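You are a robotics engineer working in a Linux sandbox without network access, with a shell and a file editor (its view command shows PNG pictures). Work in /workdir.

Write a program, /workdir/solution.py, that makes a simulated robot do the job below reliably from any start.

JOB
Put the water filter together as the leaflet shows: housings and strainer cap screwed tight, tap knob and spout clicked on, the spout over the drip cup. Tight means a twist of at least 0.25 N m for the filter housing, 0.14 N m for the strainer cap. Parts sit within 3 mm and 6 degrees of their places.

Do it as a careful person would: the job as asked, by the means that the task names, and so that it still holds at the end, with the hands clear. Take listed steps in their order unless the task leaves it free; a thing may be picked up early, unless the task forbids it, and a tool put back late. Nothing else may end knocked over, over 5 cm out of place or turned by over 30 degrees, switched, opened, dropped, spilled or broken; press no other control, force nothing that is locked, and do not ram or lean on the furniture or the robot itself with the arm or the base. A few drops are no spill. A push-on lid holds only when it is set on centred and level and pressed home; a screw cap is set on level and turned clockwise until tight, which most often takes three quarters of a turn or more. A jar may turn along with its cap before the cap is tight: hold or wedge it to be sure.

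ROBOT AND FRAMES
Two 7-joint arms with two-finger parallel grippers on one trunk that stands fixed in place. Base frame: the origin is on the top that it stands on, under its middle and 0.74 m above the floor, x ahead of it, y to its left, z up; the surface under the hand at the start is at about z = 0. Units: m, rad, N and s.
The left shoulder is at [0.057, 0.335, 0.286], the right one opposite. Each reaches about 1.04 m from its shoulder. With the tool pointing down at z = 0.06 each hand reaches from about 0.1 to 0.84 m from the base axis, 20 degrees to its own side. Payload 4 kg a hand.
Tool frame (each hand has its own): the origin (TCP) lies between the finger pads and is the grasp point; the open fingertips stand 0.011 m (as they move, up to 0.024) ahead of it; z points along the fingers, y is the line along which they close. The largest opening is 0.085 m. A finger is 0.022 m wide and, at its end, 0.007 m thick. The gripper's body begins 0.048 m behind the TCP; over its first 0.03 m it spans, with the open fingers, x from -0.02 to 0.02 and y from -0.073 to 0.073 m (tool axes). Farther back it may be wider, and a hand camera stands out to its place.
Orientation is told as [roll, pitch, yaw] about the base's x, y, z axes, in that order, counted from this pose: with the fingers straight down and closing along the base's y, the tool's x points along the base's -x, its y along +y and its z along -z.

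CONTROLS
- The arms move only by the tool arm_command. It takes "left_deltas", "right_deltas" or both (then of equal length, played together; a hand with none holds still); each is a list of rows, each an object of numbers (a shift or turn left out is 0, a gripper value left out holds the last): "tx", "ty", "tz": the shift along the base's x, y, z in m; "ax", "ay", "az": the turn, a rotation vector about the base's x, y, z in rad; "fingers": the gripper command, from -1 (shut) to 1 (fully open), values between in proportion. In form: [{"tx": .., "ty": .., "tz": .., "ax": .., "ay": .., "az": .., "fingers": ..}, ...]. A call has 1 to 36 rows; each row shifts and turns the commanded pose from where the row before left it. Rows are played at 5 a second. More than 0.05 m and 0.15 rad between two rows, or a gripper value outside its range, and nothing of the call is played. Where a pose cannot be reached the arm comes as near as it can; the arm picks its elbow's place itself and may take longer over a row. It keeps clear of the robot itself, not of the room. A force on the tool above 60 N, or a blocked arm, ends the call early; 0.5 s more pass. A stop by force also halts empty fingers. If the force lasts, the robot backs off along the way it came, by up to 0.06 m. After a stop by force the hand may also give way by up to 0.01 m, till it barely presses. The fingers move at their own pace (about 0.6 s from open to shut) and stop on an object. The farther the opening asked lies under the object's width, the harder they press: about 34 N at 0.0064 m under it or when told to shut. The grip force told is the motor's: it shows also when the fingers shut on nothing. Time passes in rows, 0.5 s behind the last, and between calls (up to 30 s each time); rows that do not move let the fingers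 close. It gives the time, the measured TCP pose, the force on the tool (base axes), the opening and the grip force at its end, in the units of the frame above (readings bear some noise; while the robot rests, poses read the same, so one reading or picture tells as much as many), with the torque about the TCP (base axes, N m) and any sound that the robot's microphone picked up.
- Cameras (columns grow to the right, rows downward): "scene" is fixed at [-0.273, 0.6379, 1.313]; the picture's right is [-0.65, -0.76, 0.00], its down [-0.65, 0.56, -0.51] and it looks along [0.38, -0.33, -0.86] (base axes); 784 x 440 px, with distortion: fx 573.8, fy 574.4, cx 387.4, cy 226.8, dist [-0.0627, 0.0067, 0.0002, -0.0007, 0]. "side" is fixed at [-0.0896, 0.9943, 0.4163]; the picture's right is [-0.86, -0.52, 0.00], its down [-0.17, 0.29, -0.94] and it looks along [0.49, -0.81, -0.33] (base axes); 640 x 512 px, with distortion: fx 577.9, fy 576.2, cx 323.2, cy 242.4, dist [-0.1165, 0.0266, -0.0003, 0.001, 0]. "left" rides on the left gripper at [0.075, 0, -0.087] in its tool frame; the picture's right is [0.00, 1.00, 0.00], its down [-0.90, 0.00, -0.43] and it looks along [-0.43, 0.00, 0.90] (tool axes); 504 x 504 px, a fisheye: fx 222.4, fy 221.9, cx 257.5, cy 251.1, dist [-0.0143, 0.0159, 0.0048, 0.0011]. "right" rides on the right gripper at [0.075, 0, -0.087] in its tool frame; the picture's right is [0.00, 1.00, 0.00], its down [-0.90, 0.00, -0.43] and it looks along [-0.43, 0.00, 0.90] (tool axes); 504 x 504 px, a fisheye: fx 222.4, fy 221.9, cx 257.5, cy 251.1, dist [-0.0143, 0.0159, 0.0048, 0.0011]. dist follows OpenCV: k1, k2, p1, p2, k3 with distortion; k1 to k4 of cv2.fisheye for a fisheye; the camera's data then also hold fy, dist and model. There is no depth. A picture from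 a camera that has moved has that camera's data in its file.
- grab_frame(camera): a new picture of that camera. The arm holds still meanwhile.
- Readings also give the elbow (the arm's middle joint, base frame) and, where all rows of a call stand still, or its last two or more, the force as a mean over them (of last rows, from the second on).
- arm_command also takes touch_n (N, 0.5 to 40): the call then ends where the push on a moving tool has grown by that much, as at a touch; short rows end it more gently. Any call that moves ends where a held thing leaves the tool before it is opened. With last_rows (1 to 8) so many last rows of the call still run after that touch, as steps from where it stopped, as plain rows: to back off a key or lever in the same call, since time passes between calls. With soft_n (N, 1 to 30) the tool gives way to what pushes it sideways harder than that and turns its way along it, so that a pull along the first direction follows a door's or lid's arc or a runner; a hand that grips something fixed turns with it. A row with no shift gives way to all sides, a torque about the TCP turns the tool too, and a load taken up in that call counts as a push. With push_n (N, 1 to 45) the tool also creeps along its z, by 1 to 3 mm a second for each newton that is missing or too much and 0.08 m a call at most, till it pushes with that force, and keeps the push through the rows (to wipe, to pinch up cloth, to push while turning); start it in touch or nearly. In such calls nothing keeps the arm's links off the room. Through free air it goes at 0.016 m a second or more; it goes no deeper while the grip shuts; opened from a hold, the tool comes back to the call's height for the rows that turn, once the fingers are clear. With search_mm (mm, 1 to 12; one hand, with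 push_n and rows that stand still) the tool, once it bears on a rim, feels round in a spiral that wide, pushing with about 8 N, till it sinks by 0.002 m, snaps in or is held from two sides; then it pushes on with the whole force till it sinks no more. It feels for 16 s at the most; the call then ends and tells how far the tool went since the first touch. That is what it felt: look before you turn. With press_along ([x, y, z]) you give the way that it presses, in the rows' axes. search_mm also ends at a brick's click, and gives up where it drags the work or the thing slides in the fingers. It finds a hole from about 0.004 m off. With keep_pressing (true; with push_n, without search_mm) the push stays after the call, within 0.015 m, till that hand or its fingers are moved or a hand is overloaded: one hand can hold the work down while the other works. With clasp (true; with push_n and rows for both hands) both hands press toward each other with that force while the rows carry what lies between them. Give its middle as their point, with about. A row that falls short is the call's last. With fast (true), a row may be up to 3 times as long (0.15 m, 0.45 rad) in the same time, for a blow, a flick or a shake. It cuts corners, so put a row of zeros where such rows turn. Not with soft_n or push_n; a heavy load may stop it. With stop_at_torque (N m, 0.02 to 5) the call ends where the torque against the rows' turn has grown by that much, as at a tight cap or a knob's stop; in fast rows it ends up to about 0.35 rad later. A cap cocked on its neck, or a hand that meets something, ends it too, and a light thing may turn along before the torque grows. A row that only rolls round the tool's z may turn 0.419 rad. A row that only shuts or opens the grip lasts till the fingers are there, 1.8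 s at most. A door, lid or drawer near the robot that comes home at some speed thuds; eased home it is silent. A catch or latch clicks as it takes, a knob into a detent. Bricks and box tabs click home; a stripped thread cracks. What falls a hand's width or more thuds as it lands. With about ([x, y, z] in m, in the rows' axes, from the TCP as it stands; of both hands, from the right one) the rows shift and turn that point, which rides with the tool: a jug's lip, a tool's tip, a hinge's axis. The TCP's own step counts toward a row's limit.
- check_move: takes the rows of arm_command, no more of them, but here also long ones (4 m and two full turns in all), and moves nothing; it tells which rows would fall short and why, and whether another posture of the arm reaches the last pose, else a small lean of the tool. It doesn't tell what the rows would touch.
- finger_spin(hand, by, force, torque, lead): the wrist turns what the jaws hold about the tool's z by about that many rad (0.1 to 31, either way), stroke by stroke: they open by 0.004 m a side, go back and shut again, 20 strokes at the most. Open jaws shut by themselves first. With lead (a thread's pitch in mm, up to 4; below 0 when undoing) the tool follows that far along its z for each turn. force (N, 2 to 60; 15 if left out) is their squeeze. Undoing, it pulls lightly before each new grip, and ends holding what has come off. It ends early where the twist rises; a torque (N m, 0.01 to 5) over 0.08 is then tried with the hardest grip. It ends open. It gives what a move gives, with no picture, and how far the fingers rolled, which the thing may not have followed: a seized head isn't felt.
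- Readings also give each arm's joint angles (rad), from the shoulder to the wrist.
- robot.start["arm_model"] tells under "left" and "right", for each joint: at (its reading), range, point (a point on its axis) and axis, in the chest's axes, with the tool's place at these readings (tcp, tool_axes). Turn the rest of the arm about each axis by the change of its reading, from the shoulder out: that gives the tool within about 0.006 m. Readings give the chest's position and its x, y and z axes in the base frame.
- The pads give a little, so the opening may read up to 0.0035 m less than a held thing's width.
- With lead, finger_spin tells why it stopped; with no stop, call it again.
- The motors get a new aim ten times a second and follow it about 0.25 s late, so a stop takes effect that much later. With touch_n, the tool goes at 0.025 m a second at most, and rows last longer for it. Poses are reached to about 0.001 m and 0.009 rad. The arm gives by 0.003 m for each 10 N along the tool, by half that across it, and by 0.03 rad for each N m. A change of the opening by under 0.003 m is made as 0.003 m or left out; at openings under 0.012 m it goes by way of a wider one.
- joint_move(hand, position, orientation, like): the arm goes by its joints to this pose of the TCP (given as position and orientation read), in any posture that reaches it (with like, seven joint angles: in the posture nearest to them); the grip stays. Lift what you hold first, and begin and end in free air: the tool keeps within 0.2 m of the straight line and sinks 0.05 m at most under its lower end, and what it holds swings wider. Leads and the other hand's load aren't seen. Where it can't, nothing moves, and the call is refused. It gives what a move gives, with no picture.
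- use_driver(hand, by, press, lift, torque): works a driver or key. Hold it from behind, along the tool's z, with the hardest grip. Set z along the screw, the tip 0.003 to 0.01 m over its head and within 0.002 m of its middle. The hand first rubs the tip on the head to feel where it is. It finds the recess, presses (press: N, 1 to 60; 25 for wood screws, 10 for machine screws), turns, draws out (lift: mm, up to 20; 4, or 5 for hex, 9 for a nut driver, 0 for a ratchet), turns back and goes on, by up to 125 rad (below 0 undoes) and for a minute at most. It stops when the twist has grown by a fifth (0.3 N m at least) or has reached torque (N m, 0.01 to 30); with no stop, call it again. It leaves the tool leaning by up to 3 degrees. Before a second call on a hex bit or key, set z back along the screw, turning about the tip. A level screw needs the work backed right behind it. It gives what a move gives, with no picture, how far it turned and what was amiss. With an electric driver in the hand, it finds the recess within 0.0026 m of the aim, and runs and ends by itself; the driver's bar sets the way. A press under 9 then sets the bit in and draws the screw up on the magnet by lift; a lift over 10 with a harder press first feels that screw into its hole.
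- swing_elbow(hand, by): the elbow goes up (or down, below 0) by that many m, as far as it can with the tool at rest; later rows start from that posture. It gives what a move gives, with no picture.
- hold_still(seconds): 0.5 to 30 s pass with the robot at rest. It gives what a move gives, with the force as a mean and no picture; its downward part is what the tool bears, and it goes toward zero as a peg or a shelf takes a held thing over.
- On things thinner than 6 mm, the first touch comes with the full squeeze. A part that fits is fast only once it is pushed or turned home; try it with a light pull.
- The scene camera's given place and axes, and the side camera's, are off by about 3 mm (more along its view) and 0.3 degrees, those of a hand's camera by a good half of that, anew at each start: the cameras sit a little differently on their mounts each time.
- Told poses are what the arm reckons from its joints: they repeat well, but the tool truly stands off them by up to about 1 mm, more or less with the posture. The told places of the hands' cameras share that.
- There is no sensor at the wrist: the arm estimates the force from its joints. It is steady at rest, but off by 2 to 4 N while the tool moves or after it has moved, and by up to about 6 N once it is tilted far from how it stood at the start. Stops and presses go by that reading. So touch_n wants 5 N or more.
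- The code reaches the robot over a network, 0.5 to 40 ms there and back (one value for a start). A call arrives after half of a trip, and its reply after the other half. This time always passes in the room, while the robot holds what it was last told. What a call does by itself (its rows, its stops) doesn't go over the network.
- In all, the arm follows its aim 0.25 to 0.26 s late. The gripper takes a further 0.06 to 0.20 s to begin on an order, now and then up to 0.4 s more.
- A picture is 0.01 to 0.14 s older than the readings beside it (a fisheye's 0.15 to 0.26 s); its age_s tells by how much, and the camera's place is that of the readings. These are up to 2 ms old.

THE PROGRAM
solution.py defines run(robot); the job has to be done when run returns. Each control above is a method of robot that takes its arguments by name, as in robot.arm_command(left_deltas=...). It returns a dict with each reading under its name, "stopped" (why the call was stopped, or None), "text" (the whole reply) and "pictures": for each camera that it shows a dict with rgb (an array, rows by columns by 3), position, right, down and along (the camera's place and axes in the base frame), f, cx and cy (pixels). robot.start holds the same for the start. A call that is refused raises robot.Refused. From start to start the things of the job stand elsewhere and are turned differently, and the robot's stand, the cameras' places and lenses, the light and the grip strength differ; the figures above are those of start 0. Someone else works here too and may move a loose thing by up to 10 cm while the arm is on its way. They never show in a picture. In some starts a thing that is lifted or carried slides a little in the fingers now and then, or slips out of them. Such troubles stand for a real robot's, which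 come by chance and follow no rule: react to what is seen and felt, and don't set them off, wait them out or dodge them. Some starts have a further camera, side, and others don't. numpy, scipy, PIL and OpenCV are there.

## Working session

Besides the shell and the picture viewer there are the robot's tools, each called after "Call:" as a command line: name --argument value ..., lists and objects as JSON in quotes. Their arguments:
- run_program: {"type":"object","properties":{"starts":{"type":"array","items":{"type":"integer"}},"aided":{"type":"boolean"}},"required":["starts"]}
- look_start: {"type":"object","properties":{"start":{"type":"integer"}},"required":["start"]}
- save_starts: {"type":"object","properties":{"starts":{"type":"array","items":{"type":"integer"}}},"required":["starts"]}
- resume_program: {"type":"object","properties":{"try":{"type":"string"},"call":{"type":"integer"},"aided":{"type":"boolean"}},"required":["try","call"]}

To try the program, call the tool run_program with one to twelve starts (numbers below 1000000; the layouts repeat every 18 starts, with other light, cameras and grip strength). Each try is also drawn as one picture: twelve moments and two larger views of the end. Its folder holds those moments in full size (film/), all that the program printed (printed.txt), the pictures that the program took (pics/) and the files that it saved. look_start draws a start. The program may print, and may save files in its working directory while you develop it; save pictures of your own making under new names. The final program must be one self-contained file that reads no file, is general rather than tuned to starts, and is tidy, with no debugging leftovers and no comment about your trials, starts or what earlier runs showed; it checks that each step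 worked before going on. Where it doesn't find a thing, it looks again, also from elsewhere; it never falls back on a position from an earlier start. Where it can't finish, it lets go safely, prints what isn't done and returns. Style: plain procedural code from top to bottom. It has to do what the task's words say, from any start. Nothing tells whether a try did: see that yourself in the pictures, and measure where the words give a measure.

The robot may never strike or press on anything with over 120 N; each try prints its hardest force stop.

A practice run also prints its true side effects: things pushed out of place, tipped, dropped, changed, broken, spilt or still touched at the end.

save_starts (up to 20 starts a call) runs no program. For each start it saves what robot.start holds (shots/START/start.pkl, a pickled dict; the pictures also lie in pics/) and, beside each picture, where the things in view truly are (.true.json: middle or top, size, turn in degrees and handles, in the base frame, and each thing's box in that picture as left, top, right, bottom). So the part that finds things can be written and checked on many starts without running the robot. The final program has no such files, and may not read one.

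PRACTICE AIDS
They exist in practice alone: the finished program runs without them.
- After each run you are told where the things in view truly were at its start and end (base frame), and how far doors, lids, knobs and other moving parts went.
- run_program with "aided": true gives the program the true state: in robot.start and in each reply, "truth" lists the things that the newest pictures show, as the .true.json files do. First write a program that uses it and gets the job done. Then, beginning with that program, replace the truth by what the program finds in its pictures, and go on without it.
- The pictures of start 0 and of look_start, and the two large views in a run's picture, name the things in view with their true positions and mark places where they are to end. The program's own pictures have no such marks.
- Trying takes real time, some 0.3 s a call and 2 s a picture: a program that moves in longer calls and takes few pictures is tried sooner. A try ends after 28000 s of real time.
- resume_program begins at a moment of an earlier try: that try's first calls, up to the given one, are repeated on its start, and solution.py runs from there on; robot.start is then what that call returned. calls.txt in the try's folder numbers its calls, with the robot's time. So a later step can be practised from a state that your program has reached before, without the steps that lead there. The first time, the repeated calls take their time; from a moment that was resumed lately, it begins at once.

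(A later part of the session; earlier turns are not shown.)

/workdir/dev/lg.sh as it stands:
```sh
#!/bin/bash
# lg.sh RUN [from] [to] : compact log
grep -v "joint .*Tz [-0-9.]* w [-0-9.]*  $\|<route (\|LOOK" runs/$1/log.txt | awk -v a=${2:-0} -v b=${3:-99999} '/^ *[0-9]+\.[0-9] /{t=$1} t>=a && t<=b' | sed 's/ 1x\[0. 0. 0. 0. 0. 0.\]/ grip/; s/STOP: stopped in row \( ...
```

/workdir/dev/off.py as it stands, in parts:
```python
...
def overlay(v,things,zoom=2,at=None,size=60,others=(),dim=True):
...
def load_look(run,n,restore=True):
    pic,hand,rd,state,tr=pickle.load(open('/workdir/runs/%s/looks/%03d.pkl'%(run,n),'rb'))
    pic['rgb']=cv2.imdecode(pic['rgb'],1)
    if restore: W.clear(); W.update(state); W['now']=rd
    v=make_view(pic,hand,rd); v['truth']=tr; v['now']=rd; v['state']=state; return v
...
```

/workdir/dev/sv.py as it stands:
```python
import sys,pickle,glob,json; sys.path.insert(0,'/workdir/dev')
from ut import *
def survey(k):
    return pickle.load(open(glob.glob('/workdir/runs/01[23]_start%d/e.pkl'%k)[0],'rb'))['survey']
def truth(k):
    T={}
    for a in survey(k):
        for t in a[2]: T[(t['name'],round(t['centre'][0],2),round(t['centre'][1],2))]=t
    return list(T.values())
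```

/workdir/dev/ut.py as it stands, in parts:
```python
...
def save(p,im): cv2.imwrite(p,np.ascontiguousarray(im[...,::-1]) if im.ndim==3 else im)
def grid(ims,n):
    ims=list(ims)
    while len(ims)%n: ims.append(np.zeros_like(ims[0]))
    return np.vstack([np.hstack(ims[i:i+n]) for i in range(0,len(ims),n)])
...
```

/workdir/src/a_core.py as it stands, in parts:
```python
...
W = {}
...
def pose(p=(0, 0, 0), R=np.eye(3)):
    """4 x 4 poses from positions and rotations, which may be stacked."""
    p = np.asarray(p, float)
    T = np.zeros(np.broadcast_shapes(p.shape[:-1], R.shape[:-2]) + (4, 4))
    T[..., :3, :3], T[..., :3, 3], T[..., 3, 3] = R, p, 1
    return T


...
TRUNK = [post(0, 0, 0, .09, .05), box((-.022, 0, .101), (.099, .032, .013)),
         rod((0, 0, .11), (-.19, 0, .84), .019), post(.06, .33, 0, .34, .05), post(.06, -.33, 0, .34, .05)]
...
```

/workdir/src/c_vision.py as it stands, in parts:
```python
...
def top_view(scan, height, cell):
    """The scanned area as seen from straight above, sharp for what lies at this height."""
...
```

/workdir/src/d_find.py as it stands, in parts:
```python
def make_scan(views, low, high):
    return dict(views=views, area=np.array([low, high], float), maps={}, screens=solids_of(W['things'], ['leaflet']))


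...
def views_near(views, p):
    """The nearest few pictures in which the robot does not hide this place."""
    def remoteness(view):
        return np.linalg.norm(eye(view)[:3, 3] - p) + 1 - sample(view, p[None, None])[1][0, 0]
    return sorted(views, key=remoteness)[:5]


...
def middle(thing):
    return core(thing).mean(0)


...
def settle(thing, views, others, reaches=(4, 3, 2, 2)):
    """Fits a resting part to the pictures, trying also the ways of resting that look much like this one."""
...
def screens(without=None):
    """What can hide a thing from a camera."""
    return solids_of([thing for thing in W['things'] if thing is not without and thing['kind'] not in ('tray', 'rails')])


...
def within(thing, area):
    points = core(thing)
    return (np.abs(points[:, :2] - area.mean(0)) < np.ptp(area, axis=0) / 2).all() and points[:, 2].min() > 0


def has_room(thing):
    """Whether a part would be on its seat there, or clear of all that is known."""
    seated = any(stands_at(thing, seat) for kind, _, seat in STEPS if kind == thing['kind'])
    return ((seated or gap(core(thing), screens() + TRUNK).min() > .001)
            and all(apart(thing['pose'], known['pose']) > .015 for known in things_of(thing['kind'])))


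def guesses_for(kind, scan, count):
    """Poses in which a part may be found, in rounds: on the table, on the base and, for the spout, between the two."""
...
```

```bash
cd /workdir; W=170 dev/lg.sh 023_start31 831 1042 | grep -v "^ *[0-9.]* *<route" | head -80; echo; W=170 dev/lg.sh 023_start32 1290 1318
```

```text
 831.2 <follow_base True base@[ 343. -175. 29.] err [-0.3 1.1 -0.3] tilt 0.0/0 yaw -91.2/-91.0 m0.76 
 831.2 <finish None 
 831.2 <advance True 
 831.2 >advance 8
 831.2 <plan_move (3.977,left,<[497.4 277.4 39.8] 39deg>,0.054,<[620. 105. 53.] 0deg>) [cpu 2.6]
 831.2 >pick hous left <[497.4 277.4 39.8] 39deg> 0.054
 831.2 >calibrate_hand left
 831.2 <calibrate_hand None False [0.7 1.8 5.5] [-0.9 -0.7 5.7] 
 843.4 #450 l grip -> [522.9 257.7 168.3] F [ 0.5 3.6 -0.7] Tz 0.37 w 64.8 
 844.4 <follow_parts None hous@[450. 291. 27.] err [-1.3 0.2 -0. ] tilt 89.9/90 m0.72 
 848.8 #453 l 19x[ -1. 0.4 -91.1 0. 0.1 -0.3] {'touch_n': 7} -> [520.9 258.1 77.3] F [0.3 2.7 0.8] Tz 0.36 w 64.8 
 849.8 <follow_parts None hous@[449. 292. 25.] err [-2.3 0.7 -1.5] tilt 89.8/90 m0.71 
 850.5 #456 l 1x[ 0.3 0.6 -2.2 0.1 0.5 0.3] -> [521.1 259.1 75.4] F [ 0.6 3.2 -0.4] Tz 0.35 w 64.8 
 853.1 #457 l 10x[-25.4 19. -38.5 0.2 -0.1 0.3] {'touch_n': 7} -> [496. 277.6 37. ] F [ 0.2 2.5 -1. ] Tz 0.40 w 64.8 
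 854.0 #458 l grip -> [496.1 277.5 37.2] F [ 0.4 2.5 -0.1] Tz 0.41 w 53.6 
 855.5 #459 l 5x[-0.1 0.1 24.8 0. 0. 0. ] {'touch_n': 12} -> [495.6 277.4 62.6] F [ 0.5 1.8 -0.7] Tz 0.37 w 53.6 
 857.4 #460 l 7x[ 0.4 0.2 126.1 -0.4 0.2 0.1] -> [496.3 277.7 188.2] F [ 0.5 1.8 -0.9] Tz 0.14 w 53.6 
 857.4 <pick True 
 857.4 >put hous left <[620. 105. 53.] 0deg>
 863.7 #463 joint_move REFUSED it found no way there; nothing moved
 875.2 <follow_load None hous@[622. 96. 198.] err [ 1.7 -9.7 -5.6] tilt 7.0/0 m0.15 
 876.4 #468 l 2x[-0.4 2.1 6.8 6.9 1.3 -0.2] -> [617.2 118.8 258.8] F [-0.7 -1.1 -0.6] Tz 0.08 w 53.6 
 882.0 #469 l 25x[ 0.3 0.5 -122. -0.3 -0.1 0.1] {'touch_n': 7} -> [618. 119.9 136.5] F [-0.6 -1.5 -0.1] Tz 0.14 w 53.6 
 883.7 #472 l 1x[-0.7 -0.5 -0.1 0.2 -0. 0.1] -> [616.5 118.9 136. ] F [ 0.9 -0.7 0.4] Tz -0.06 w 53.6 
 883.7 >set_down left <[617.5 119.3 108.8] 48deg> 0.004 0.01 False
 885.4 #473 l 6x[ 1. 0.4 -21.2 0.2 0.4 0.1] {'touch_n': 7} -> [617.5 119. 115.3] F [ 0.8 -2.1 -0.5] Tz 0.08 w 53.6 
 887.1 #474 l 6x[ -0. 0.3 -10.5 -0. -0.1 0.1] {'touch_n': 6} -> [618.2 119.8 105.3] F [-0.9 -0.9 2.9] Tz 0.17 w 53.6 
 887.1 <set_down True 
 888.1 #475 l grip -> [618.2 119.1 104.5] F [-0.4 -0.4 0.9] Tz 0.14 w 64.8 
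 889.4 #476 l 4x[-2.4 14.5 13.5 0. 0. 0. ] {'touch_n': 12} -> [616. 134.1 118.7] F [-1.7 -1.4 0.8] Tz 0.13 w 64.8 
 890.1 #477 l 1x[-3.8 21.4 19.6 0. 0. 0. ] -> [612.2 155.2 137.6] F [-0.2 -0.9 0.5] Tz 0.10 w 64.8 
 891.0 #478 l 1x[-0. 0.3 28.6 -0. 0.1 -0.1] -> [612.2 156. 166.2] F [-1.7 -1.7 1.2] Tz 0.28 w 64.8 
 891.0 <put True 
 891.0 <advance True [cpu 3.6]
 891.0 >advance 8
 891.0 <plan_move (0.09334,left,<[620. 105. 102.2] 0deg>,0.054,None) 
 891.0 >pick hous left <[620. 105. 102.2] 0deg> 0.054
 891.0 >calibrate_hand left
 891.0 <calibrate_hand None False [0.7 1.8 5.5] [-0.9 -0.7 5.7] 
 904.0 #481 l grip -> [620.2 105.2 173.9] F [-0.5 -0.6 0.1] Tz 0.05 w 64.8 
 905.0 <follow_parts hous hous@[620. 105. 53.] err [ 2. -17. 0.] tilt 0.0/0 m0.71 
 905.8 #484 l 1x[0. 0. 0.2 0. 0. 0. ] -> [620.2 105.2 173.8] F [-0.5 -0.6 0.1] Tz 0.04 w 64.8 
 905.8 >find_again hous
 905.8 >survey ()
 907.2 #485 l grip -> [620.2 105.2 173.8] F [-0.5 -0.6 0.1] Tz 0.06 w 0.0 
 941.2 #505 r grip -> [ 316.4 -328.4 650.3] F [ 0.4 -0.1 0.4] Tz 0.11 w 0.0 
 976.0 >check_seats (view,view,view,view,view,view)
 976.0 <sits True carb@[ 378. -136. 83.] err [-0.2 0.5 -0.7] tilt 0.0/0 m0.21 
 976.0 <sits True mine@[ 376. -215. 83.] err [ 1.2 0.5 -0.7] tilt 0.0/0 m0.80 
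 976.0 <sits True ring@[ 378. -136. 38.] err [0.8 2.5 0.3] tilt 0.0/0 m0.80 
 976.0 <sits True ring@[ 376. -215. 38.] err [ 0.2 -0.5 -0.7] tilt 0.0/0 m0.59 
 976.0 <sits True ring@[379. -56. 38.] err [0.5 0.5 0.3] tilt 0.0/0 m0.59 
 976.0 <sits True sedi@[379. -56. 83.] err [ 0.5 0.5 -0.7] tilt 0.0/0 m0.59 
 976.0 <check_seats None 
 976.0 <find_parts () [cpu 4.4]
 976.0 <find_parts () [cpu 3.2]
1041.5 >check_seats (view,view,view,view,view,view)
1041.5 <sits True carb@[ 378. -136. 83.] err [-0.2 0.4 -0.9] tilt 0.0/0 m0.26 
1041.5 <sits True mine@[ 376. -216. 83.] err [ 1.1 0.5 -0.9] tilt 0.0/0 m0.78 
1041.5 <sits True ring@[ 378. -136. 38.] err [0.8 2.4 0.1] tilt 0.0/0 m0.78 
1041.5 <sits True ring@[ 376. -216. 38.] err [ 0.1 -0.5 -0.9] tilt 0.0/0 m0.61 
1041.5 <sits True ring@[379. -56. 38.] err [0.4 0.4 0.1] tilt 0.0/0 m0.61 
1041.5 <sits True sedi@[379. -56. 83.] err [ 0.4 0.4 -0.9] tilt 0.0/0 m0.61 
1041.5 <check_seats None 
1041.5 <find_parts (hous) hous@[ 709. -344. 27.] err [ 331.6 -207.5 -67. ] tilt 90.0/0 m0.50 [cpu 3.5]
1041.5 <survey None 
 leaf@[ 511.3 -185.5 0.3] tilt 0 m0.57
 base@[ 343. -175. 29.] err [-0.1 1.2 -0.4] tilt 0.0/0 yaw -91.2/-91.0 m0.69
 carb@[ 378. -136. 83.] err [-0.2 0.4 -0.9] tilt 0.0/0 m0.86
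 mine@[ 376. -216. 83.] err [ 1.1 0.5 -0.9] tilt 0.0/0 m0.73
 knob@[ 286. -521. 15.] err [ 0.8 0.1 -0.4] tilt 0.0/0 m0.83
 ring@[ 378. -136. 38.] err [0.8 2.4 0.1] tilt 0.0/0 m0.81
 ring@[ 376. -216. 38.] err [ 0.1 -0.5 -0.9] tilt 0.0/0 m0.83
 ring@[379. -56. 38.] err [0.4 0.4 0.1] tilt 0.0/0 m0.80
 cap@[515. 142. 15.] err [-1. -0.8 -0.2] tilt 0.0/0 m0.88
 spou@[ 404. -579. 70.] err [ 0.5 0.8 -0.8] tilt 2.0/2 m0.49
 sedi@[379. -56. 83.] err [ 0.4 0.4 -0.9] tilt 0.0/0 m0.65
 hous@[379. -56. 94.] err [ 0.4 0.4 -0.4] tilt 0.0/0 m0.71
 cup@[ 598. -447. 12.] err [ 0.1 1.3 -0.1] tilt 0.0/0 m0.83
 stra@[250. 35. 20.] err [ 0.6 -0.2 0. ] tilt 0.0/0 m0.61

1291.3 #655 r 11x[ 8.1 -14.7 -47.1 0.1 0.1 -0.1] {'touch_n': 7} -> [368.3 16.8 36.4] F [-0.3 1.5 -1.1] Tz 0.13 w 46.7 
1292.5 #656 r grip -> [367.6 17.6 37.3] F [-1. 0.9 -0.3] Tz 0.16 w 35.6 
1294.0 #657 r 5x[ 0.7 -0.8 24.1 -0. 0. 0.4] {'touch_n': 12} -> [368.3 16.1 61. ] F [ 0.4 1.8 -2.7] Tz -0.06 w 35.6 
1295.9 #658 r 7x[ 0. 0.7 121.5 0. 0. 0. ] -> [368.1 16.8 183.3] F [-0.5 1.4 -2.4] Tz 0.00 w 35.6 
1295.9 <pick True 
1295.9 >put cap right <[ 281.5 -343. 64.5] 0deg> <[-120. -50. 64.] 0deg>
1300.6 <follow_load None cap@[ 282. -344. 164.] err [ 0.8 -1.2 0.3] tilt 0.2/0 m0.04 
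1300.6 <follow_base True base@[ 268. -214. 30.] err [ 1. -0.6 0.7] tilt 0.1/0 yaw 73.5/73.0 m0.79 
1301.6 #662 r 1x[ 0.1 1.2 0.6 0.1 0.2 -0.1] -> [ 287.8 -342.5 183.1] F [ 1.6 1.4 -3. ] Tz -0.03 w 35.6 
1305.2 #663 r 15x[ -0.3 -0.2 -72.4 -0.3 -0.1 -0.1] {'touch_n': 7} -> [ 287.8 -342.7 110.9] F [ 0.6 1.3 -1.2] Tz -0.16 w 35.6 
1306.2 <follow_base True base@[ 268. -214. 30.] err [ 1.3 -1. 1.3] tilt 0.2/0 yaw 73.5/73.0 m0.72 
1307.0 #666 r 1x[ 0.1 -0.4 0.3 0. 0.2 0.4] -> [ 288.1 -342.6 110.9] F [ 0.4 1.2 -1.8] Tz -0.11 w 35.6 
1307.0 >set_down right <[ 287.9 -343.1 83.2] 20deg> 0.004 0.005 True
1308.8 #667 r 6x[ -0.2 -0.5 -21.7 0.5 -0.1 -0.1] {'touch_n': 7} -> [ 288. -343.5 90. ] F [ 0.3 1.4 -1.6] Tz -0.02 w 35.6 
1310.4 #668 r 6x[ -0.1 0.4 -10.8 -0.3 -0.3 -0.1] {'touch_n': 6} -> [ 287.6 -343. 82.6] F [-0.1 1.9 -1.4] Tz -0.01 w 35.6 STOP6 touch
1310.4 <set_down True 
1311.3 #669 r grip -> [ 287.6 -343. 82.5] F [-0.2 1.7 -1.4] Tz 0.00 w 46.4 
1312.7 #670 r 4x[ 6.7 -0.8 18.8 0. 0. 0. ] {'touch_n': 12} -> [ 294.9 -344. 101.7] F [-1.6 1.2 -2.1] Tz -0.21 w 46.7 
1313.4 #671 r 1x[ 9.4 -1. 27.9 0. 0.1 -0. ] -> [ 304. -345. 130.] F [-1.6 0.7 -3.2] Tz -0.13 w 46.7 
1314.3 #672 r 2x[ 0.3 -0. 42.6 0.1 0.2 -0. ] -> [ 304.1 -345.1 171.9] F [-2.1 0.7 -1.1] Tz -0.12 w 46.7 
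1314.3 <put True 
1314.3 <advance True [cpu 1.4]
1314.3 >advance 10
1314.3 >finish cap 10
1314.3 >screw cap
1314.3 <screw False turns None 
1315.4 <follow_base True base@[ 268. -214. 30.] err [ 0.6 -0.7 0.9] tilt 0.2/0 yaw 73.4/73.0 m0.78 
1315.4 <sits True cap@[ 281. -343. 65.] err [ 0.2 -1. 0.6] tilt 0.2/0 m0.57 
1315.4 <finish None 
1315.4 <advance True 
1315.4 >advance 10
1315.4 >finish cap 10
1315.4 >screw cap
1315.4 <screw False turns None 
1316.6 <follow_base True base@[ 268. -214. 30.] err [ 0.5 -0.8 1. ] tilt 0.2/0 yaw 73.4/73.0 m0.79 
1316.6 <sits True cap@[ 281. -343. 65.] err [ 0.2 -1.2 0.6] tilt 0.2/0 m0.57 
1316.6 <finish None 
1316.6 <advance True 
1316.6 >advance 10
1316.6 >finish cap 10
1316.6 >screw cap
1316.6 <screw False turns None 
1317.7 <follow_base True base@[ 268. -214. 30.] err [ 0.6 -0.6 0.9] tilt 0.2/0 yaw 73.4/73.0 m0.79 
1317.7 <sits True cap@[ 281. -343. 64.] err [ 0.2 -1. 0.5] tilt 0.2/0 m0.57 
1317.7 <finish None 
1317.7 <advance True 
1317.7 >advance 10
1317.7 >finish cap 10
1317.7 >screw cap
1317.7 <screw False turns None 
```

```bash
cd /workdir; W=170 dev/lg.sh 023_start35 1178 1565 | grep -v "^ *[0-9.]* *<route" | head -130
```

```text
1178.0 <follow_base True base@[ 254. -194. 30.] err [-0.3 -0.8 0.6] tilt 0.0/0 yaw 100.2/100.0 m0.83 
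1178.0 <finish None 
1178.0 <advance True 
1178.0 >advance 8
1178.0 <plan_move (2.715,left,<[458.9 78.9 41.7] 27deg>,0.054,<[520. 210. 27.] 90deg>) [cpu 4.4]
1178.0 >pick hous left <[458.9 78.9 41.7] 27deg> 0.054
1178.0 >calibrate_hand left
1178.0 <calibrate_hand None True [1.1 0.7 1.5] [-0.7 0.8 0. ] 
1194.7 #608 l grip -> [437.2 71.9 171. ] F [-0.6 -0.1 -0.2] Tz 0.04 w 65.5 
1195.8 <follow_parts None hous@[505. 58. 28.] err [ 0.4 -2.2 0.7] tilt 89.9/90 m0.33 
1200.0 #611 l 18x[ 1. -1.3 -85.1 -0.1 0.1 0.3] {'touch_n': 7} -> [438.9 70.4 86.1] F [-0.2 0.5 0.3] Tz 0.13 w 65.5 
1201.0 <follow_parts hous hous@[505. 58. 28.] err [ 0.4 -2.2 0.7] tilt 89.9/90 m0.33 
1202.3 #614 l 3x[ 0. 0. 87.6 0. 0. 0. ] -> [438.6 70.6 174.4] F [-0.5 -0.5 0.4] Tz -0.03 w 65.5 
1202.3 >find_again hous
1221.8 <find_parts (hous) hous@[504. 59. 27.] err [-0.6 -1.1 0.4] tilt 89.9/90 m0.54 [cpu 1.6]
1221.8 <find_again None [cpu 1.7]
1221.8 <pick False [cpu 1.9]
1221.8 <advance True [cpu 6.3]
1221.8 >advance 8
1221.8 <plan_move (2.715,left,<[458.6 79. 40.8] 27deg>,0.054,<[520. 210. 27.] 90deg>) [cpu 4.4]
1221.8 >pick hous left <[458.6 79. 40.8] 27deg> 0.054
1221.8 >calibrate_hand left
1221.8 <calibrate_hand None True [1.1 0.7 1.5] [-0.7 0.8 0. ] 
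1241.9 #625 l grip -> [437.1 72.3 171.1] F [-0.2 -1.1 0.4] Tz 0.18 w 65.5 
1242.9 <follow_parts None hous@[506. 58. 27.] err [ 0.8 -2.1 -0. ] tilt 90.0/90 m0.32 
1247.2 #628 l 18x[ 1.6 -0.8 -85.8 0.2 0.1 -0.3] {'touch_n': 7} -> [439.1 72.7 85.2] F [-1.1 -1.2 1.2] Tz 0.17 w 65.5 
1248.2 <follow_parts hous hous@[506. 58. 27.] err [ 0.8 -2.1 -0. ] tilt 90.0/90 m0.32 
1249.6 #631 l 3x[ 0. 0. 88.6 0. 0. 0. ] -> [438.8 72.2 173.3] F [-0.3 0.1 0.4] Tz 0.00 w 65.5 
1249.6 >find_again hous
1269.2 <find_parts () [cpu 2.1]
1269.2 >survey (view,view,view)
1272.6 #641 l grip -> [506. 57.9 259.9] F [-0.8 -0.6 0.9] Tz 0.05 w 0.0 
1308.7 #660 r grip -> [ 316.3 -328.9 650.3] F [0.5 2.2 0.2] Tz -0.22 w 0.0 
1343.8 >check_seats (view,view,view,view,view,view)
1343.8 <sits True ring@[ 241. -317. 39.] err [ 0.4 -0. 0. ] tilt 0.0/0 m0.24 
1343.8 <sits True ring@[ 227. -238. 39.] err [-1.9 -1.3 0. ] tilt 0.0/0 m0.24 
1343.8 <sits True ring@[ 213. -160. 39.] err [-2.3 -0.6 0. ] tilt 0.0/0 m0.69 
1343.8 <sits True sedi@[ 241. -317. 84.] err [-0.6 1. 0. ] tilt 0.0/0 m0.69 
1343.8 <sits True carb@[ 227. -238. 84.] err [ 0.1 -0.3 0. ] tilt 0.0/0 m0.69 
1343.8 <sits True mine@[ 213. -160. 84.] err [-0.3 0.4 0. ] tilt 0.0/0 m0.75 
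1343.8 <check_seats None 
1343.8 <find_parts () [cpu 4.8]
1343.8 <find_parts (hous) hous@[428. 102. 30.] err [-77.2 41.9 2.8] tilt 89.7/90 m0.39 [cpu 2.0]
1343.8 <survey None 
 leaf@[ 444.7 -189.1 0.6] tilt 0 m0.57
 base@[ 253. -193. 30.] err [-0.7 0.1 0.5] tilt 0.0/0 yaw 100.4/100.0 m0.80
 knob@[ 261. -551. 15.] err [ 0. 0.2 -0.1] tilt 0.0/0 m0.83
 ring@[ 241. -317. 39.] err [ 0.4 -0. 0. ] tilt 0.0/0 m0.80
 ring@[ 227. -238. 39.] err [-1.9 -1.3 0. ] tilt 0.0/0 m0.78
 ring@[ 213. -160. 39.] err [-2.3 -0.6 0. ] tilt 0.0/0 m0.84
 cap@[308. 330. 15.] err [ 0.5 -1.1 -0.5] tilt 0.0/0 m0.80
 spou@[ 353. -579. 70.] err [-0.2 0.7 -0.8] tilt 2.0/2 m0.47
 sedi@[ 241. -317. 84.] err [-0.6 1. 0. ] tilt 0.0/0 m0.72
 hous@[ 227. -238. 95.] err [-0.9 -0.3 0.5] tilt 0.0/0 m0.53
 hous@[ 241. -317. 95.] err [-1.6 -0. 0.5] tilt 0.0/0 m0.58
 cup@[ 100. -431. 12.] err [-0.5 0.2 -0. ] tilt 0.0/0 m0.73
 stra@[ 56. -131. 16.] err [-2.6 -1.6 0. ] tilt 0.0/0 m0.61
 carb@[ 227. -238. 84.] err [ 0.1 -0.3 0. ] tilt 0.0/0 m0.89
 mine@[ 213. -160. 84.] err [-0.3 0.4 0. ] tilt 0.0/0 m0.68
 tray@[290.7 138.7 -0.2] tilt 0 m0.53
 tray@[ 291.1 -519.9 -0.1] tilt 0 m0.46
 hous@[428. 102. 30.] err [-77.2 41.9 2.8] tilt 89.7/90 m0.39
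 table [-145. -860. 670. 440.] [cpu 9.3]
1343.8 <find_again None [cpu 11.5]
1343.8 <pick False [cpu 11.7]
1343.8 <advance True [cpu 16.0]
1343.8 >advance 8
1343.8 <plan_move (1.394,right,<[387.5 124.7 36.6] 44deg>,0.054,None) 
1343.8 >pick hous right <[387.5 124.7 36.6] 44deg> 0.054
1343.8 >calibrate_hand right
1343.8 <calibrate_hand None True [ 0.4 0.4 -1.8] [ 1.2 0.2 -0.1] 
1363.2 #683 r grip -> [357.2 141.9 167.3] F [-0.6 1.9 0.1] Tz -0.09 w 64.8 
1364.2 <follow_parts None hous@[429. 106. 29.] err [-75.7 46.3 2.5] tilt 89.9/90 m0.32 
1368.8 #686 r 20x[ 4.5 9.5 -95.5 -0.3 -0.5 -4.3] {'touch_n': 7} -> [362.2 151.7 71.1] F [-1.2 1.9 1. ] Tz 0.02 w 64.8 
1369.9 <follow_parts None hous@[429. 108. 29.] err [-75.6 48. 1.9] tilt 89.9/90 m0.27 
1370.7 #689 r 1x[ 1.2 3. 0.1 0.3 0.1 -1.7] -> [362.6 154.8 72. ] F [-1. 1.3 0.4] Tz 0.02 w 64.8 
1373.5 #690 r 11x[ 28.9 -20. -36.4 0.1 0.1 0.1] {'touch_n': 7} -> [392. 134.8 35.2] F [-0.1 1.7 0.8] Tz 0.02 w 64.8 
1374.4 #691 r grip -> [391.2 135.4 35. ] F [-0.3 1.4 0.9] Tz -0.01 w 43.7 
1375.5 #692 r grip -> [391.2 135.4 35. ] F [-0.3 1.5 0.9] Tz -0.01 w 64.8 
1377.0 #693 r 5x[-11.3 8. 14.5 0. 0. 0. ] {'touch_n': 12} -> [379.4 142.8 50. ] F [0. 1.5 0. ] Tz -0.11 w 64.8 
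1377.9 #694 r 1x[-16.3 12.5 21.2 0. 0. 0. ] -> [363.7 155.9 70.9] F [-0.4 2.2 0.5] Tz -0.20 w 64.8 
1379.3 #695 r 4x[-0.6 -0.6 96.5 -0.1 -0.1 0. ] -> [362.1 155.3 167.4] F [0.1 1.5 0.2] Tz -0.09 w 64.8 
1379.3 <pick False 
1379.3 <advance True [cpu 1.1]
1379.3 >advance 8
1379.3 <plan_move (3.395,right,<[391.5 134.8 35.6] 44deg>,0.054,None) 
1379.3 >pick hous right <[391.5 134.8 35.6] 44deg> 0.054
1379.3 >calibrate_hand right
1379.3 <calibrate_hand None True [ 0.4 0.4 -1.8] [ 1.2 0.2 -0.1] 
1380.7 #696 r grip -> [362.2 155.3 167. ] F [0. 1.6 0.4] Tz -0.08 w 64.8 
1381.7 <follow_parts None hous@[430. 106. 29.] err [-75.1 46.4 1.6] tilt 89.8/90 m0.31 
1386.3 #699 r 20x[ 0.2 -3.6 -96.2 -0.2 -0.1 1.5] {'touch_n': 7} -> [362.6 151.1 71.1] F [-0.1 1.1 2.2] Tz 0.12 w 64.8 
1387.3 <follow_parts hous hous@[430. 106. 29.] err [-75.1 46.4 1.6] tilt 89.8/90 m0.31 
1388.8 #702 r 4x[ 0. 0. 102.4 0. 0. 0. ] -> [362.2 150.7 174.1] F [0.3 2.1 0.3] Tz -0.11 w 64.8 
1388.8 >find_again hous
1420.3 <find_parts () [cpu 2.3]
1420.3 >survey (view,view,view)
1458.7 #732 r grip -> [ 316.1 -328.7 650.5] F [1.3 0.8 0.8] Tz -0.03 w 0.0 
1493.8 >check_seats (view,view,view,view,view,view)
1493.8 <sits True ring@[ 241. -317. 39.] err [0.4 0.1 0. ] tilt 0.0/0 m0.28 
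1493.8 <sits False ring@[ 227. -238. 39.] err [-2. -1.2 0. ] tilt 0.0/0 m0.29 
1493.8 <sits True ring@[ 213. -159. 39.] err [-2.4 -0.5 0. ] tilt 0.0/0 m0.71 
1493.8 <sits True sedi@[ 241. -317. 84.] err [-0.6 1.1 0. ] tilt 0.0/0 m0.71 
1493.8 <sits True carb@[ 227. -238. 84.] err [-0. -0.2 0. ] tilt 0.0/0 m0.71 
1493.8 <sits True mine@[ 213. -160. 84.] err [-0.4 0.5 0. ] tilt 0.0/0 m0.74 
1493.8 <check_seats None 
1493.8 <find_parts () [cpu 1.2]
1493.8 <find_parts () [cpu 5.2]
1493.8 <find_parts () 
1493.8 <find_parts () [cpu 3.9]
1564.2 >check_seats (view,view,view,view,view,view)
1564.2 <sits True ring@[ 241. -317. 39.] err [0.2 0.1 0.2] tilt 0.0/0 m0.28 
1564.2 <sits True ring@[ 213. -159. 39.] err [-2.4 -0.5 0.2] tilt 0.0/0 m0.66 
1564.2 <sits True sedi@[ 241. -317. 84.] err [-0.8 1.1 0.2] tilt 0.0/0 m0.66 
1564.2 <sits True carb@[ 227. -238. 84.] err [-0.1 -0.2 0.2] tilt 0.0/0 m0.66 
1564.2 <sits True mine@[ 213. -159. 84.] err [-0.4 0.5 0.2] tilt 0.0/0 m0.78 
1564.2 <check_seats None 
1564.2 <find_parts () [cpu 1.5]
1564.2 <find_parts (hous) hous@[ 670. -373. 53.] err [427.2 -55.8 -41. ] tilt 0.0/0 m0.50 [cpu 3.4]
1564.2 <find_parts () 
1564.2 <survey None 
 leaf@[ 444.7 -189.1 0.6] tilt 0 m0.57
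 base@[ 253. -193. 30.] err [-0.8 0.2 0.7] tilt 0.0/0 yaw 100.3/100.0 m0.80
 knob@[ 261. -551. 15.] err [-0.3 0.2 -0.1] tilt 0.0/0 m0.86
 ring@[ 241. -317. 39.] err [0.2 0.1 0.2] tilt 0.0/0 m0.80
 ring@[ 213. -159. 39.] err [-2.4 -0.5 0.2] tilt 0.0/0 m0.84
 cap@[307. 330. 14.] err [ 0.2 -0.8 -0.6] tilt 0.0/0 m0.85
 spou@[ 353. -580. 70.] err [ 0.3 0.3 -1. ] tilt 2.0/2 m0.48
 sedi@[ 241. -317. 84.] err [-0.8 1.1 0.2] tilt 0.0/0 m0.72
 hous@[ 227. -238. 95.] err [-1.1 -0.2 0.7] tilt 0.0/0 m0.53
```

```bash
cd /workdir; cat dev/ov.py; grep -n "LOOK" runs/023_start31/log.txt | awk '$2>870 && $2<980' | head -30; grep -n "LOOK" runs/023_start35/log.txt | awk '$2>1190 && $2<1390' | head -40
```

```text
# ov.py RUN:n[:zoom:u:v] ... : crops of looks
__name__='x'; exec(open('/workdir/dev/off.py').read())
ims=[]
for a in sys.argv[1:]:
    a=a.split(':'); v=load_look(a[0],int(a[1])); z,u0,v0=[float(x) for x in a[2:]+['2','257','230'][len(a)-2:]]
    im=rgb_of(v,False); im=cv2.warpAffine(im,np.array([[z,0,200-z*u0],[0,z,200-z*v0]]),(400,400),flags=cv2.INTER_CUBIC); cv2.putText(im,a[0][4:]+':'+a[1],(2,14),0,.5,(255,255,0)); ims.append(im)
save('/workdir/dev/a.png',grid(ims,min(4,len(ims))))
728: 875.2   #467 LOOK 69 l
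732: 883.0   #471 LOOK 70 l
753: 905.0   #483 LOOK 71 l
762: 916.2     #489 LOOK 72 l
765: 919.9     #492 LOOK 73 l
768: 927.8     #495 LOOK 74 l
771: 931.0     #498 LOOK 75 l
774: 936.1     #501 LOOK 76 l
777: 939.9     #504 LOOK 77 l
783: 952.3     #509 LOOK 78 r
786: 956.0     #512 LOOK 79 r
789: 963.9     #515 LOOK 80 r
792: 967.1     #518 LOOK 81 r
795: 972.2     #521 LOOK 82 r
798: 976.0     #524 LOOK 83 r
```

```bash
cd /workdir; grep "LOOK" runs/023_start35/log.txt | awk '$1>1190 && $1<1390' | awk '{printf "%s:%s%s ", $1,$4,$5}'; echo; cat > dev/t45.py <<'E'
__name__='x'; exec(open('/workdir/dev/off.py').read())
ims=[]
for a in sys.argv[1:]:
    run,n=a.split(':'); v=load_look(run,int(n)); im=overlay(v,[t for t in W['things'] if t['kind']=='housing' and 'seat' not in t],1,dim=False); cv2.putText(im,a[4:],(2,14),0,.5,(255,255,0)); ims.append(im)
save('/workdir/dev/a.png',grid(ims,3))
E
python dev/t45.py 023_start31:69 023_start31:70 023_start31:71 023_start31:74 023_start31:75 023_start31:72
```

```text
1195.8:103l 1201.0:104l 1206.0:105l 1213.9:106l 1221.8:107l 1242.9:108l 1248.2:109l 1253.4:110l 1261.3:111l 1269.2:112l 1283.4:113l 1287.0:114l 1295.0:115l 1298.3:116l 1303.4:117l 1307.3:118l 1319.8:119r 1323.5:120r 1331.4:121r 1334.9:122r 1340.0:123r 1343.8:124r 1364.2:125r 1369.9:126r 1381.7:127r 1387.3:128r 
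```

View /workdir/dev/a.png

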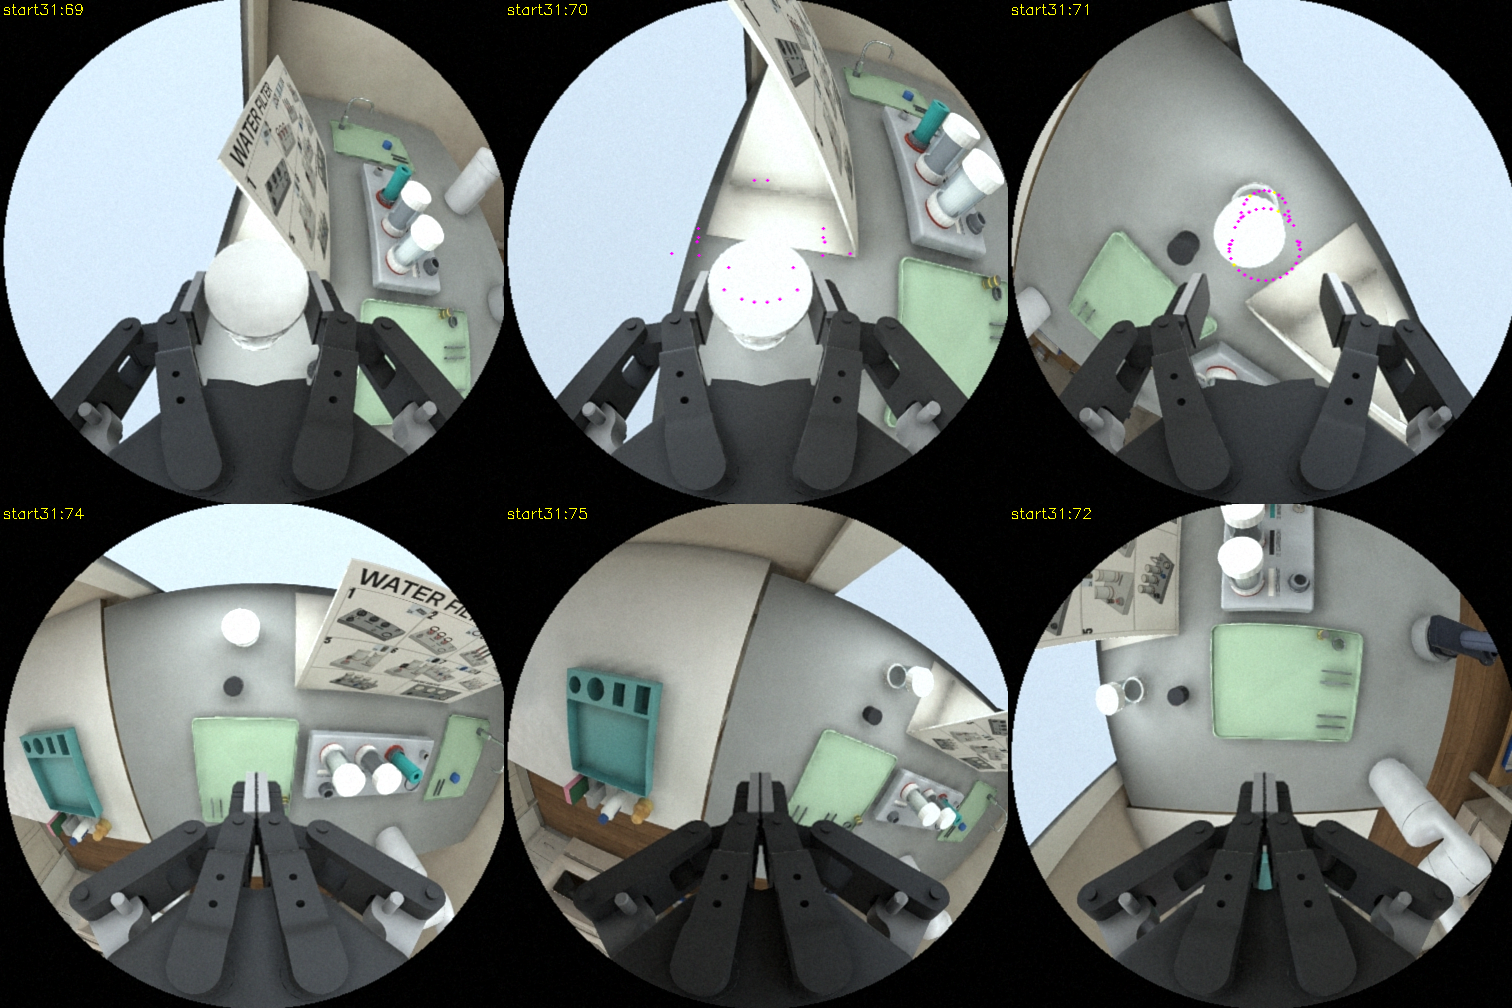

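```bash
cd /workdir; cat > dev/t46.py <<'E'
__name__='x'; exec(open('/workdir/dev/off.py').read())
run='023_start31'
V=[load_look(run,n) for n in range(72,84)]
print(W['table'], [ (t['kind'],'seat' in t) for t in W['things']])
scan=make_scan(V,W['table'][0]+.025,W['table'][1]-.025)
others=screens()+TRUNK
for poses in guesses_for('housing',scan,10):
    for T in poses:
        t=dict(kind='housing',pose=T); settle(t,views_near(V,middle(t)),others); print(np.round(T[:3,3],3),round(T[2,2],1),'->',np.round(t['pose'][:3,3],3),round(t['pose'][2,2],1),round(t['match'],2),within(t,scan['area']),has_room(t))
    print()
t=dict(kind='housing',pose=pose((.618,.122,.053)));vs=views_near(V,middle(t)); settle(t,vs,others); print(t['match'],t['pose'][:3,3])
ims=[overlay(v,[t],3,middle(t),50,others) for v in vs]
m=top_view(scan,.106,.0025); m0=top_view(scan,.0,.0025)
save('/workdir/dev/a.png',grid(ims,5)); save('/workdir/dev/b.png',np.vstack([np.clip(np.exp(x)*120,0,255).astype(np.uint8)[::-1,::-1] for x in (m,m0)]).repeat(2,0).repeat(2,1))
E
python dev/t46.py
```

```text
[[-0.095 -0.865]
 [ 0.72   0.43 ]] [('leaflet', False), ('base', False), ('tray', False), ('tray', False), ('carbon cartridge', True), ('mineral cartridge', True), ('knob', False), ('ring', True), ('ring', True), ('ring', True), ('cap', False), ('spout', False), ('sediment cartridge', True), ('housing', True), ('cup', False), ('strainer', False), ('rails', False), ('rails', False), ('rails', False), ('housing', True)]
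[0.617 0.12  0.053] 1.0 -> [0.617 0.121 0.053] 1.0 0.42 True True
[ 0.6   -0.447  0.053] 1.0 -> [ 0.6   -0.448  0.053] 1.0 0.19 True False
[ 0.645 -0.41   0.053] 1.0 -> [ 0.65  -0.415  0.053] 1.0 0.09 True True
[0.643 0.033 0.053] 1.0 -> [0.642 0.046 0.053] 1.0 0.11 True True
[ 0.622 -0.41   0.053] 1.0 -> [ 0.622 -0.409  0.053] 1.0 0.1 True True
[0.62  0.033 0.053] 1.0 -> [0.629 0.038 0.053] 1.0 0.08 True True
[-0.03   0.338  0.053] 1.0 -> [-0.029  0.338  0.053] 1.0 0.09 True True
[ 0.708 -0.408  0.053] 1.0 -> [ 0.717 -0.41   0.053] 1.0 0.08 False True
[ 0.708 -0.35   0.027] 0.0 -> [ 0.709 -0.343  0.027] 0.0 0.42 False True
[ 0.635 -0.425  0.027] 0.0 -> [ 0.645 -0.415  0.027] -0.0 0.11 True False
[0.278 0.02  0.031] 0.0 -> [0.279 0.019 0.031] 0.0 0.18 True False
[ 0.447 -0.26   0.027] 0.0 -> [ 0.449 -0.259  0.027] -0.0 0.2 True False
[-0.015  0.293  0.027] 0.0 -> [-0.022  0.297  0.027] 0.0 0.12 True False
[0.3   0.028 0.031] 0.0 -> [0.299 0.022 0.031] -0.0 0.19 True False
[0.325 0.003 0.027] 0.0 -> [0.325 0.003 0.027] 0.0 0.15 True False
[ 0.455 -0.21   0.027] 0.0 -> [ 0.453 -0.209  0.026] 0.0 0.21 True False
[0.345 0.028 0.031] 0.0 -> [0.343 0.025 0.031] 0.0 0.15 True False
[ 0.688 -0.348  0.027] 0.0 -> [ 0.706 -0.344  0.027] 0.0 0.41 False True

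[ 0.31  -0.322  0.089] 1.0 -> [ 0.31  -0.319  0.089] 1.0 0.17 True True
[ 0.3   -0.305  0.063] 0.0 -> [ 0.297 -0.304  0.062] 0.0 0.14 True True
[ 0.379 -0.056  0.103] 1.0 -> [ 0.379 -0.055  0.103] 1.0 0.35 True False
[ 0.377 -0.136  0.103] 1.0 -> [ 0.377 -0.134  0.103] 1.0 0.39 True False
[ 0.376 -0.216  0.103] 1.0 -> [ 0.375 -0.216  0.103] 1.0 0.18 True True

0.4166737777506638 [0.61717646 0.12131616 0.0529771 ]
```

View /workdir/dev/a.png

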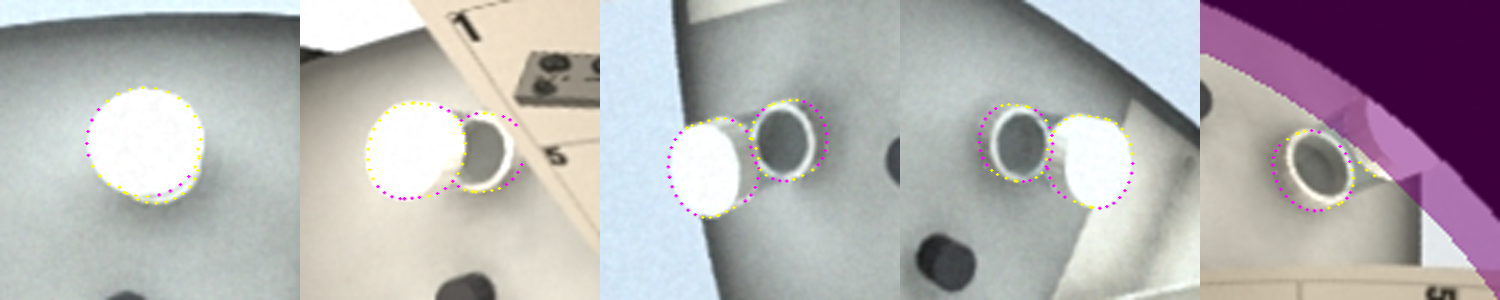

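View /workdir/dev/b.png

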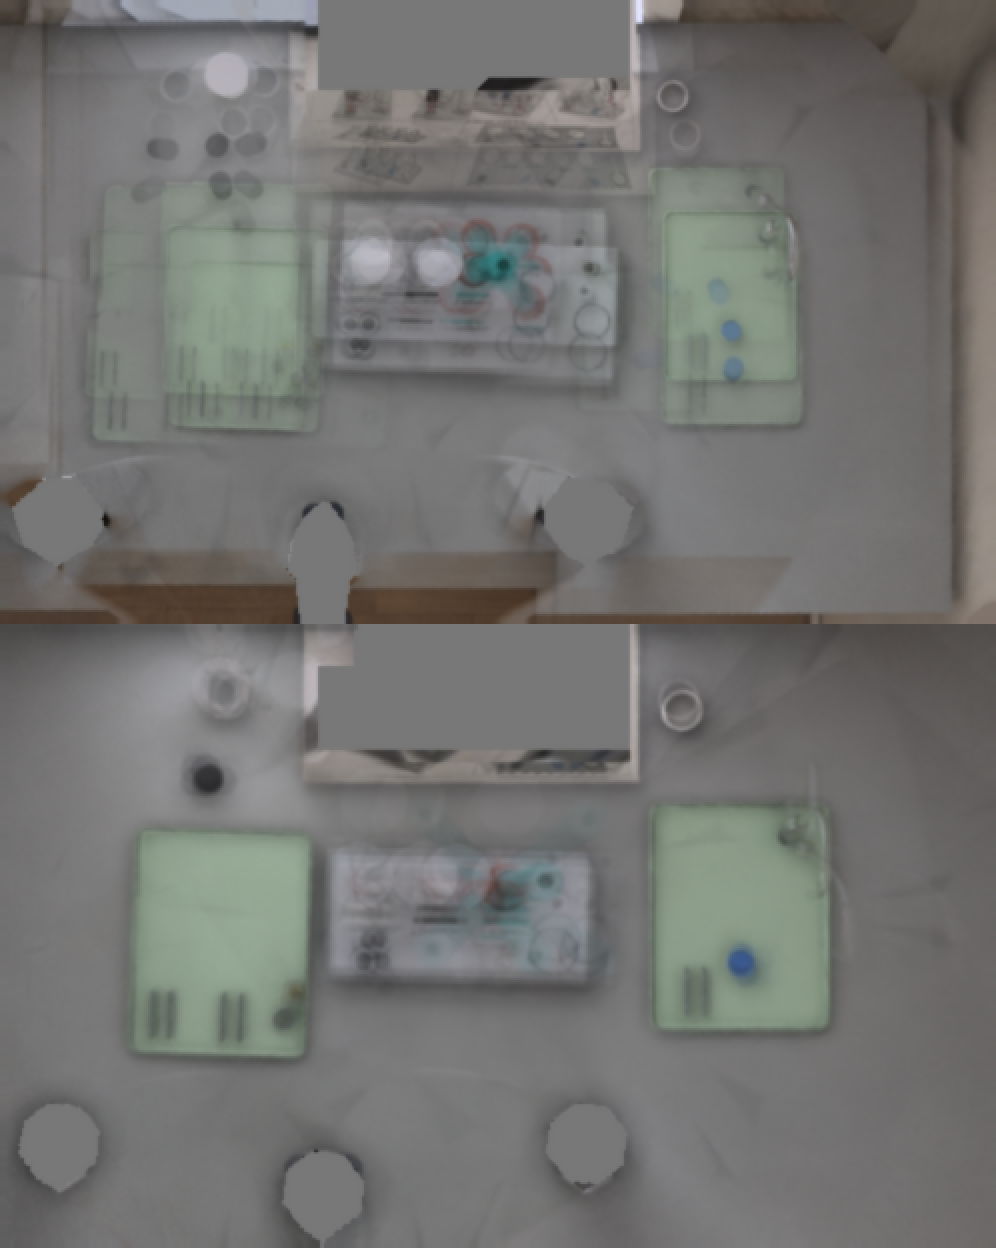

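```bash
cd /workdir; python dev/t45.py 023_start35:103 023_start35:104 023_start35:105 023_start35:106 023_start35:125 023_start35:126
```

```text
(no output)
```

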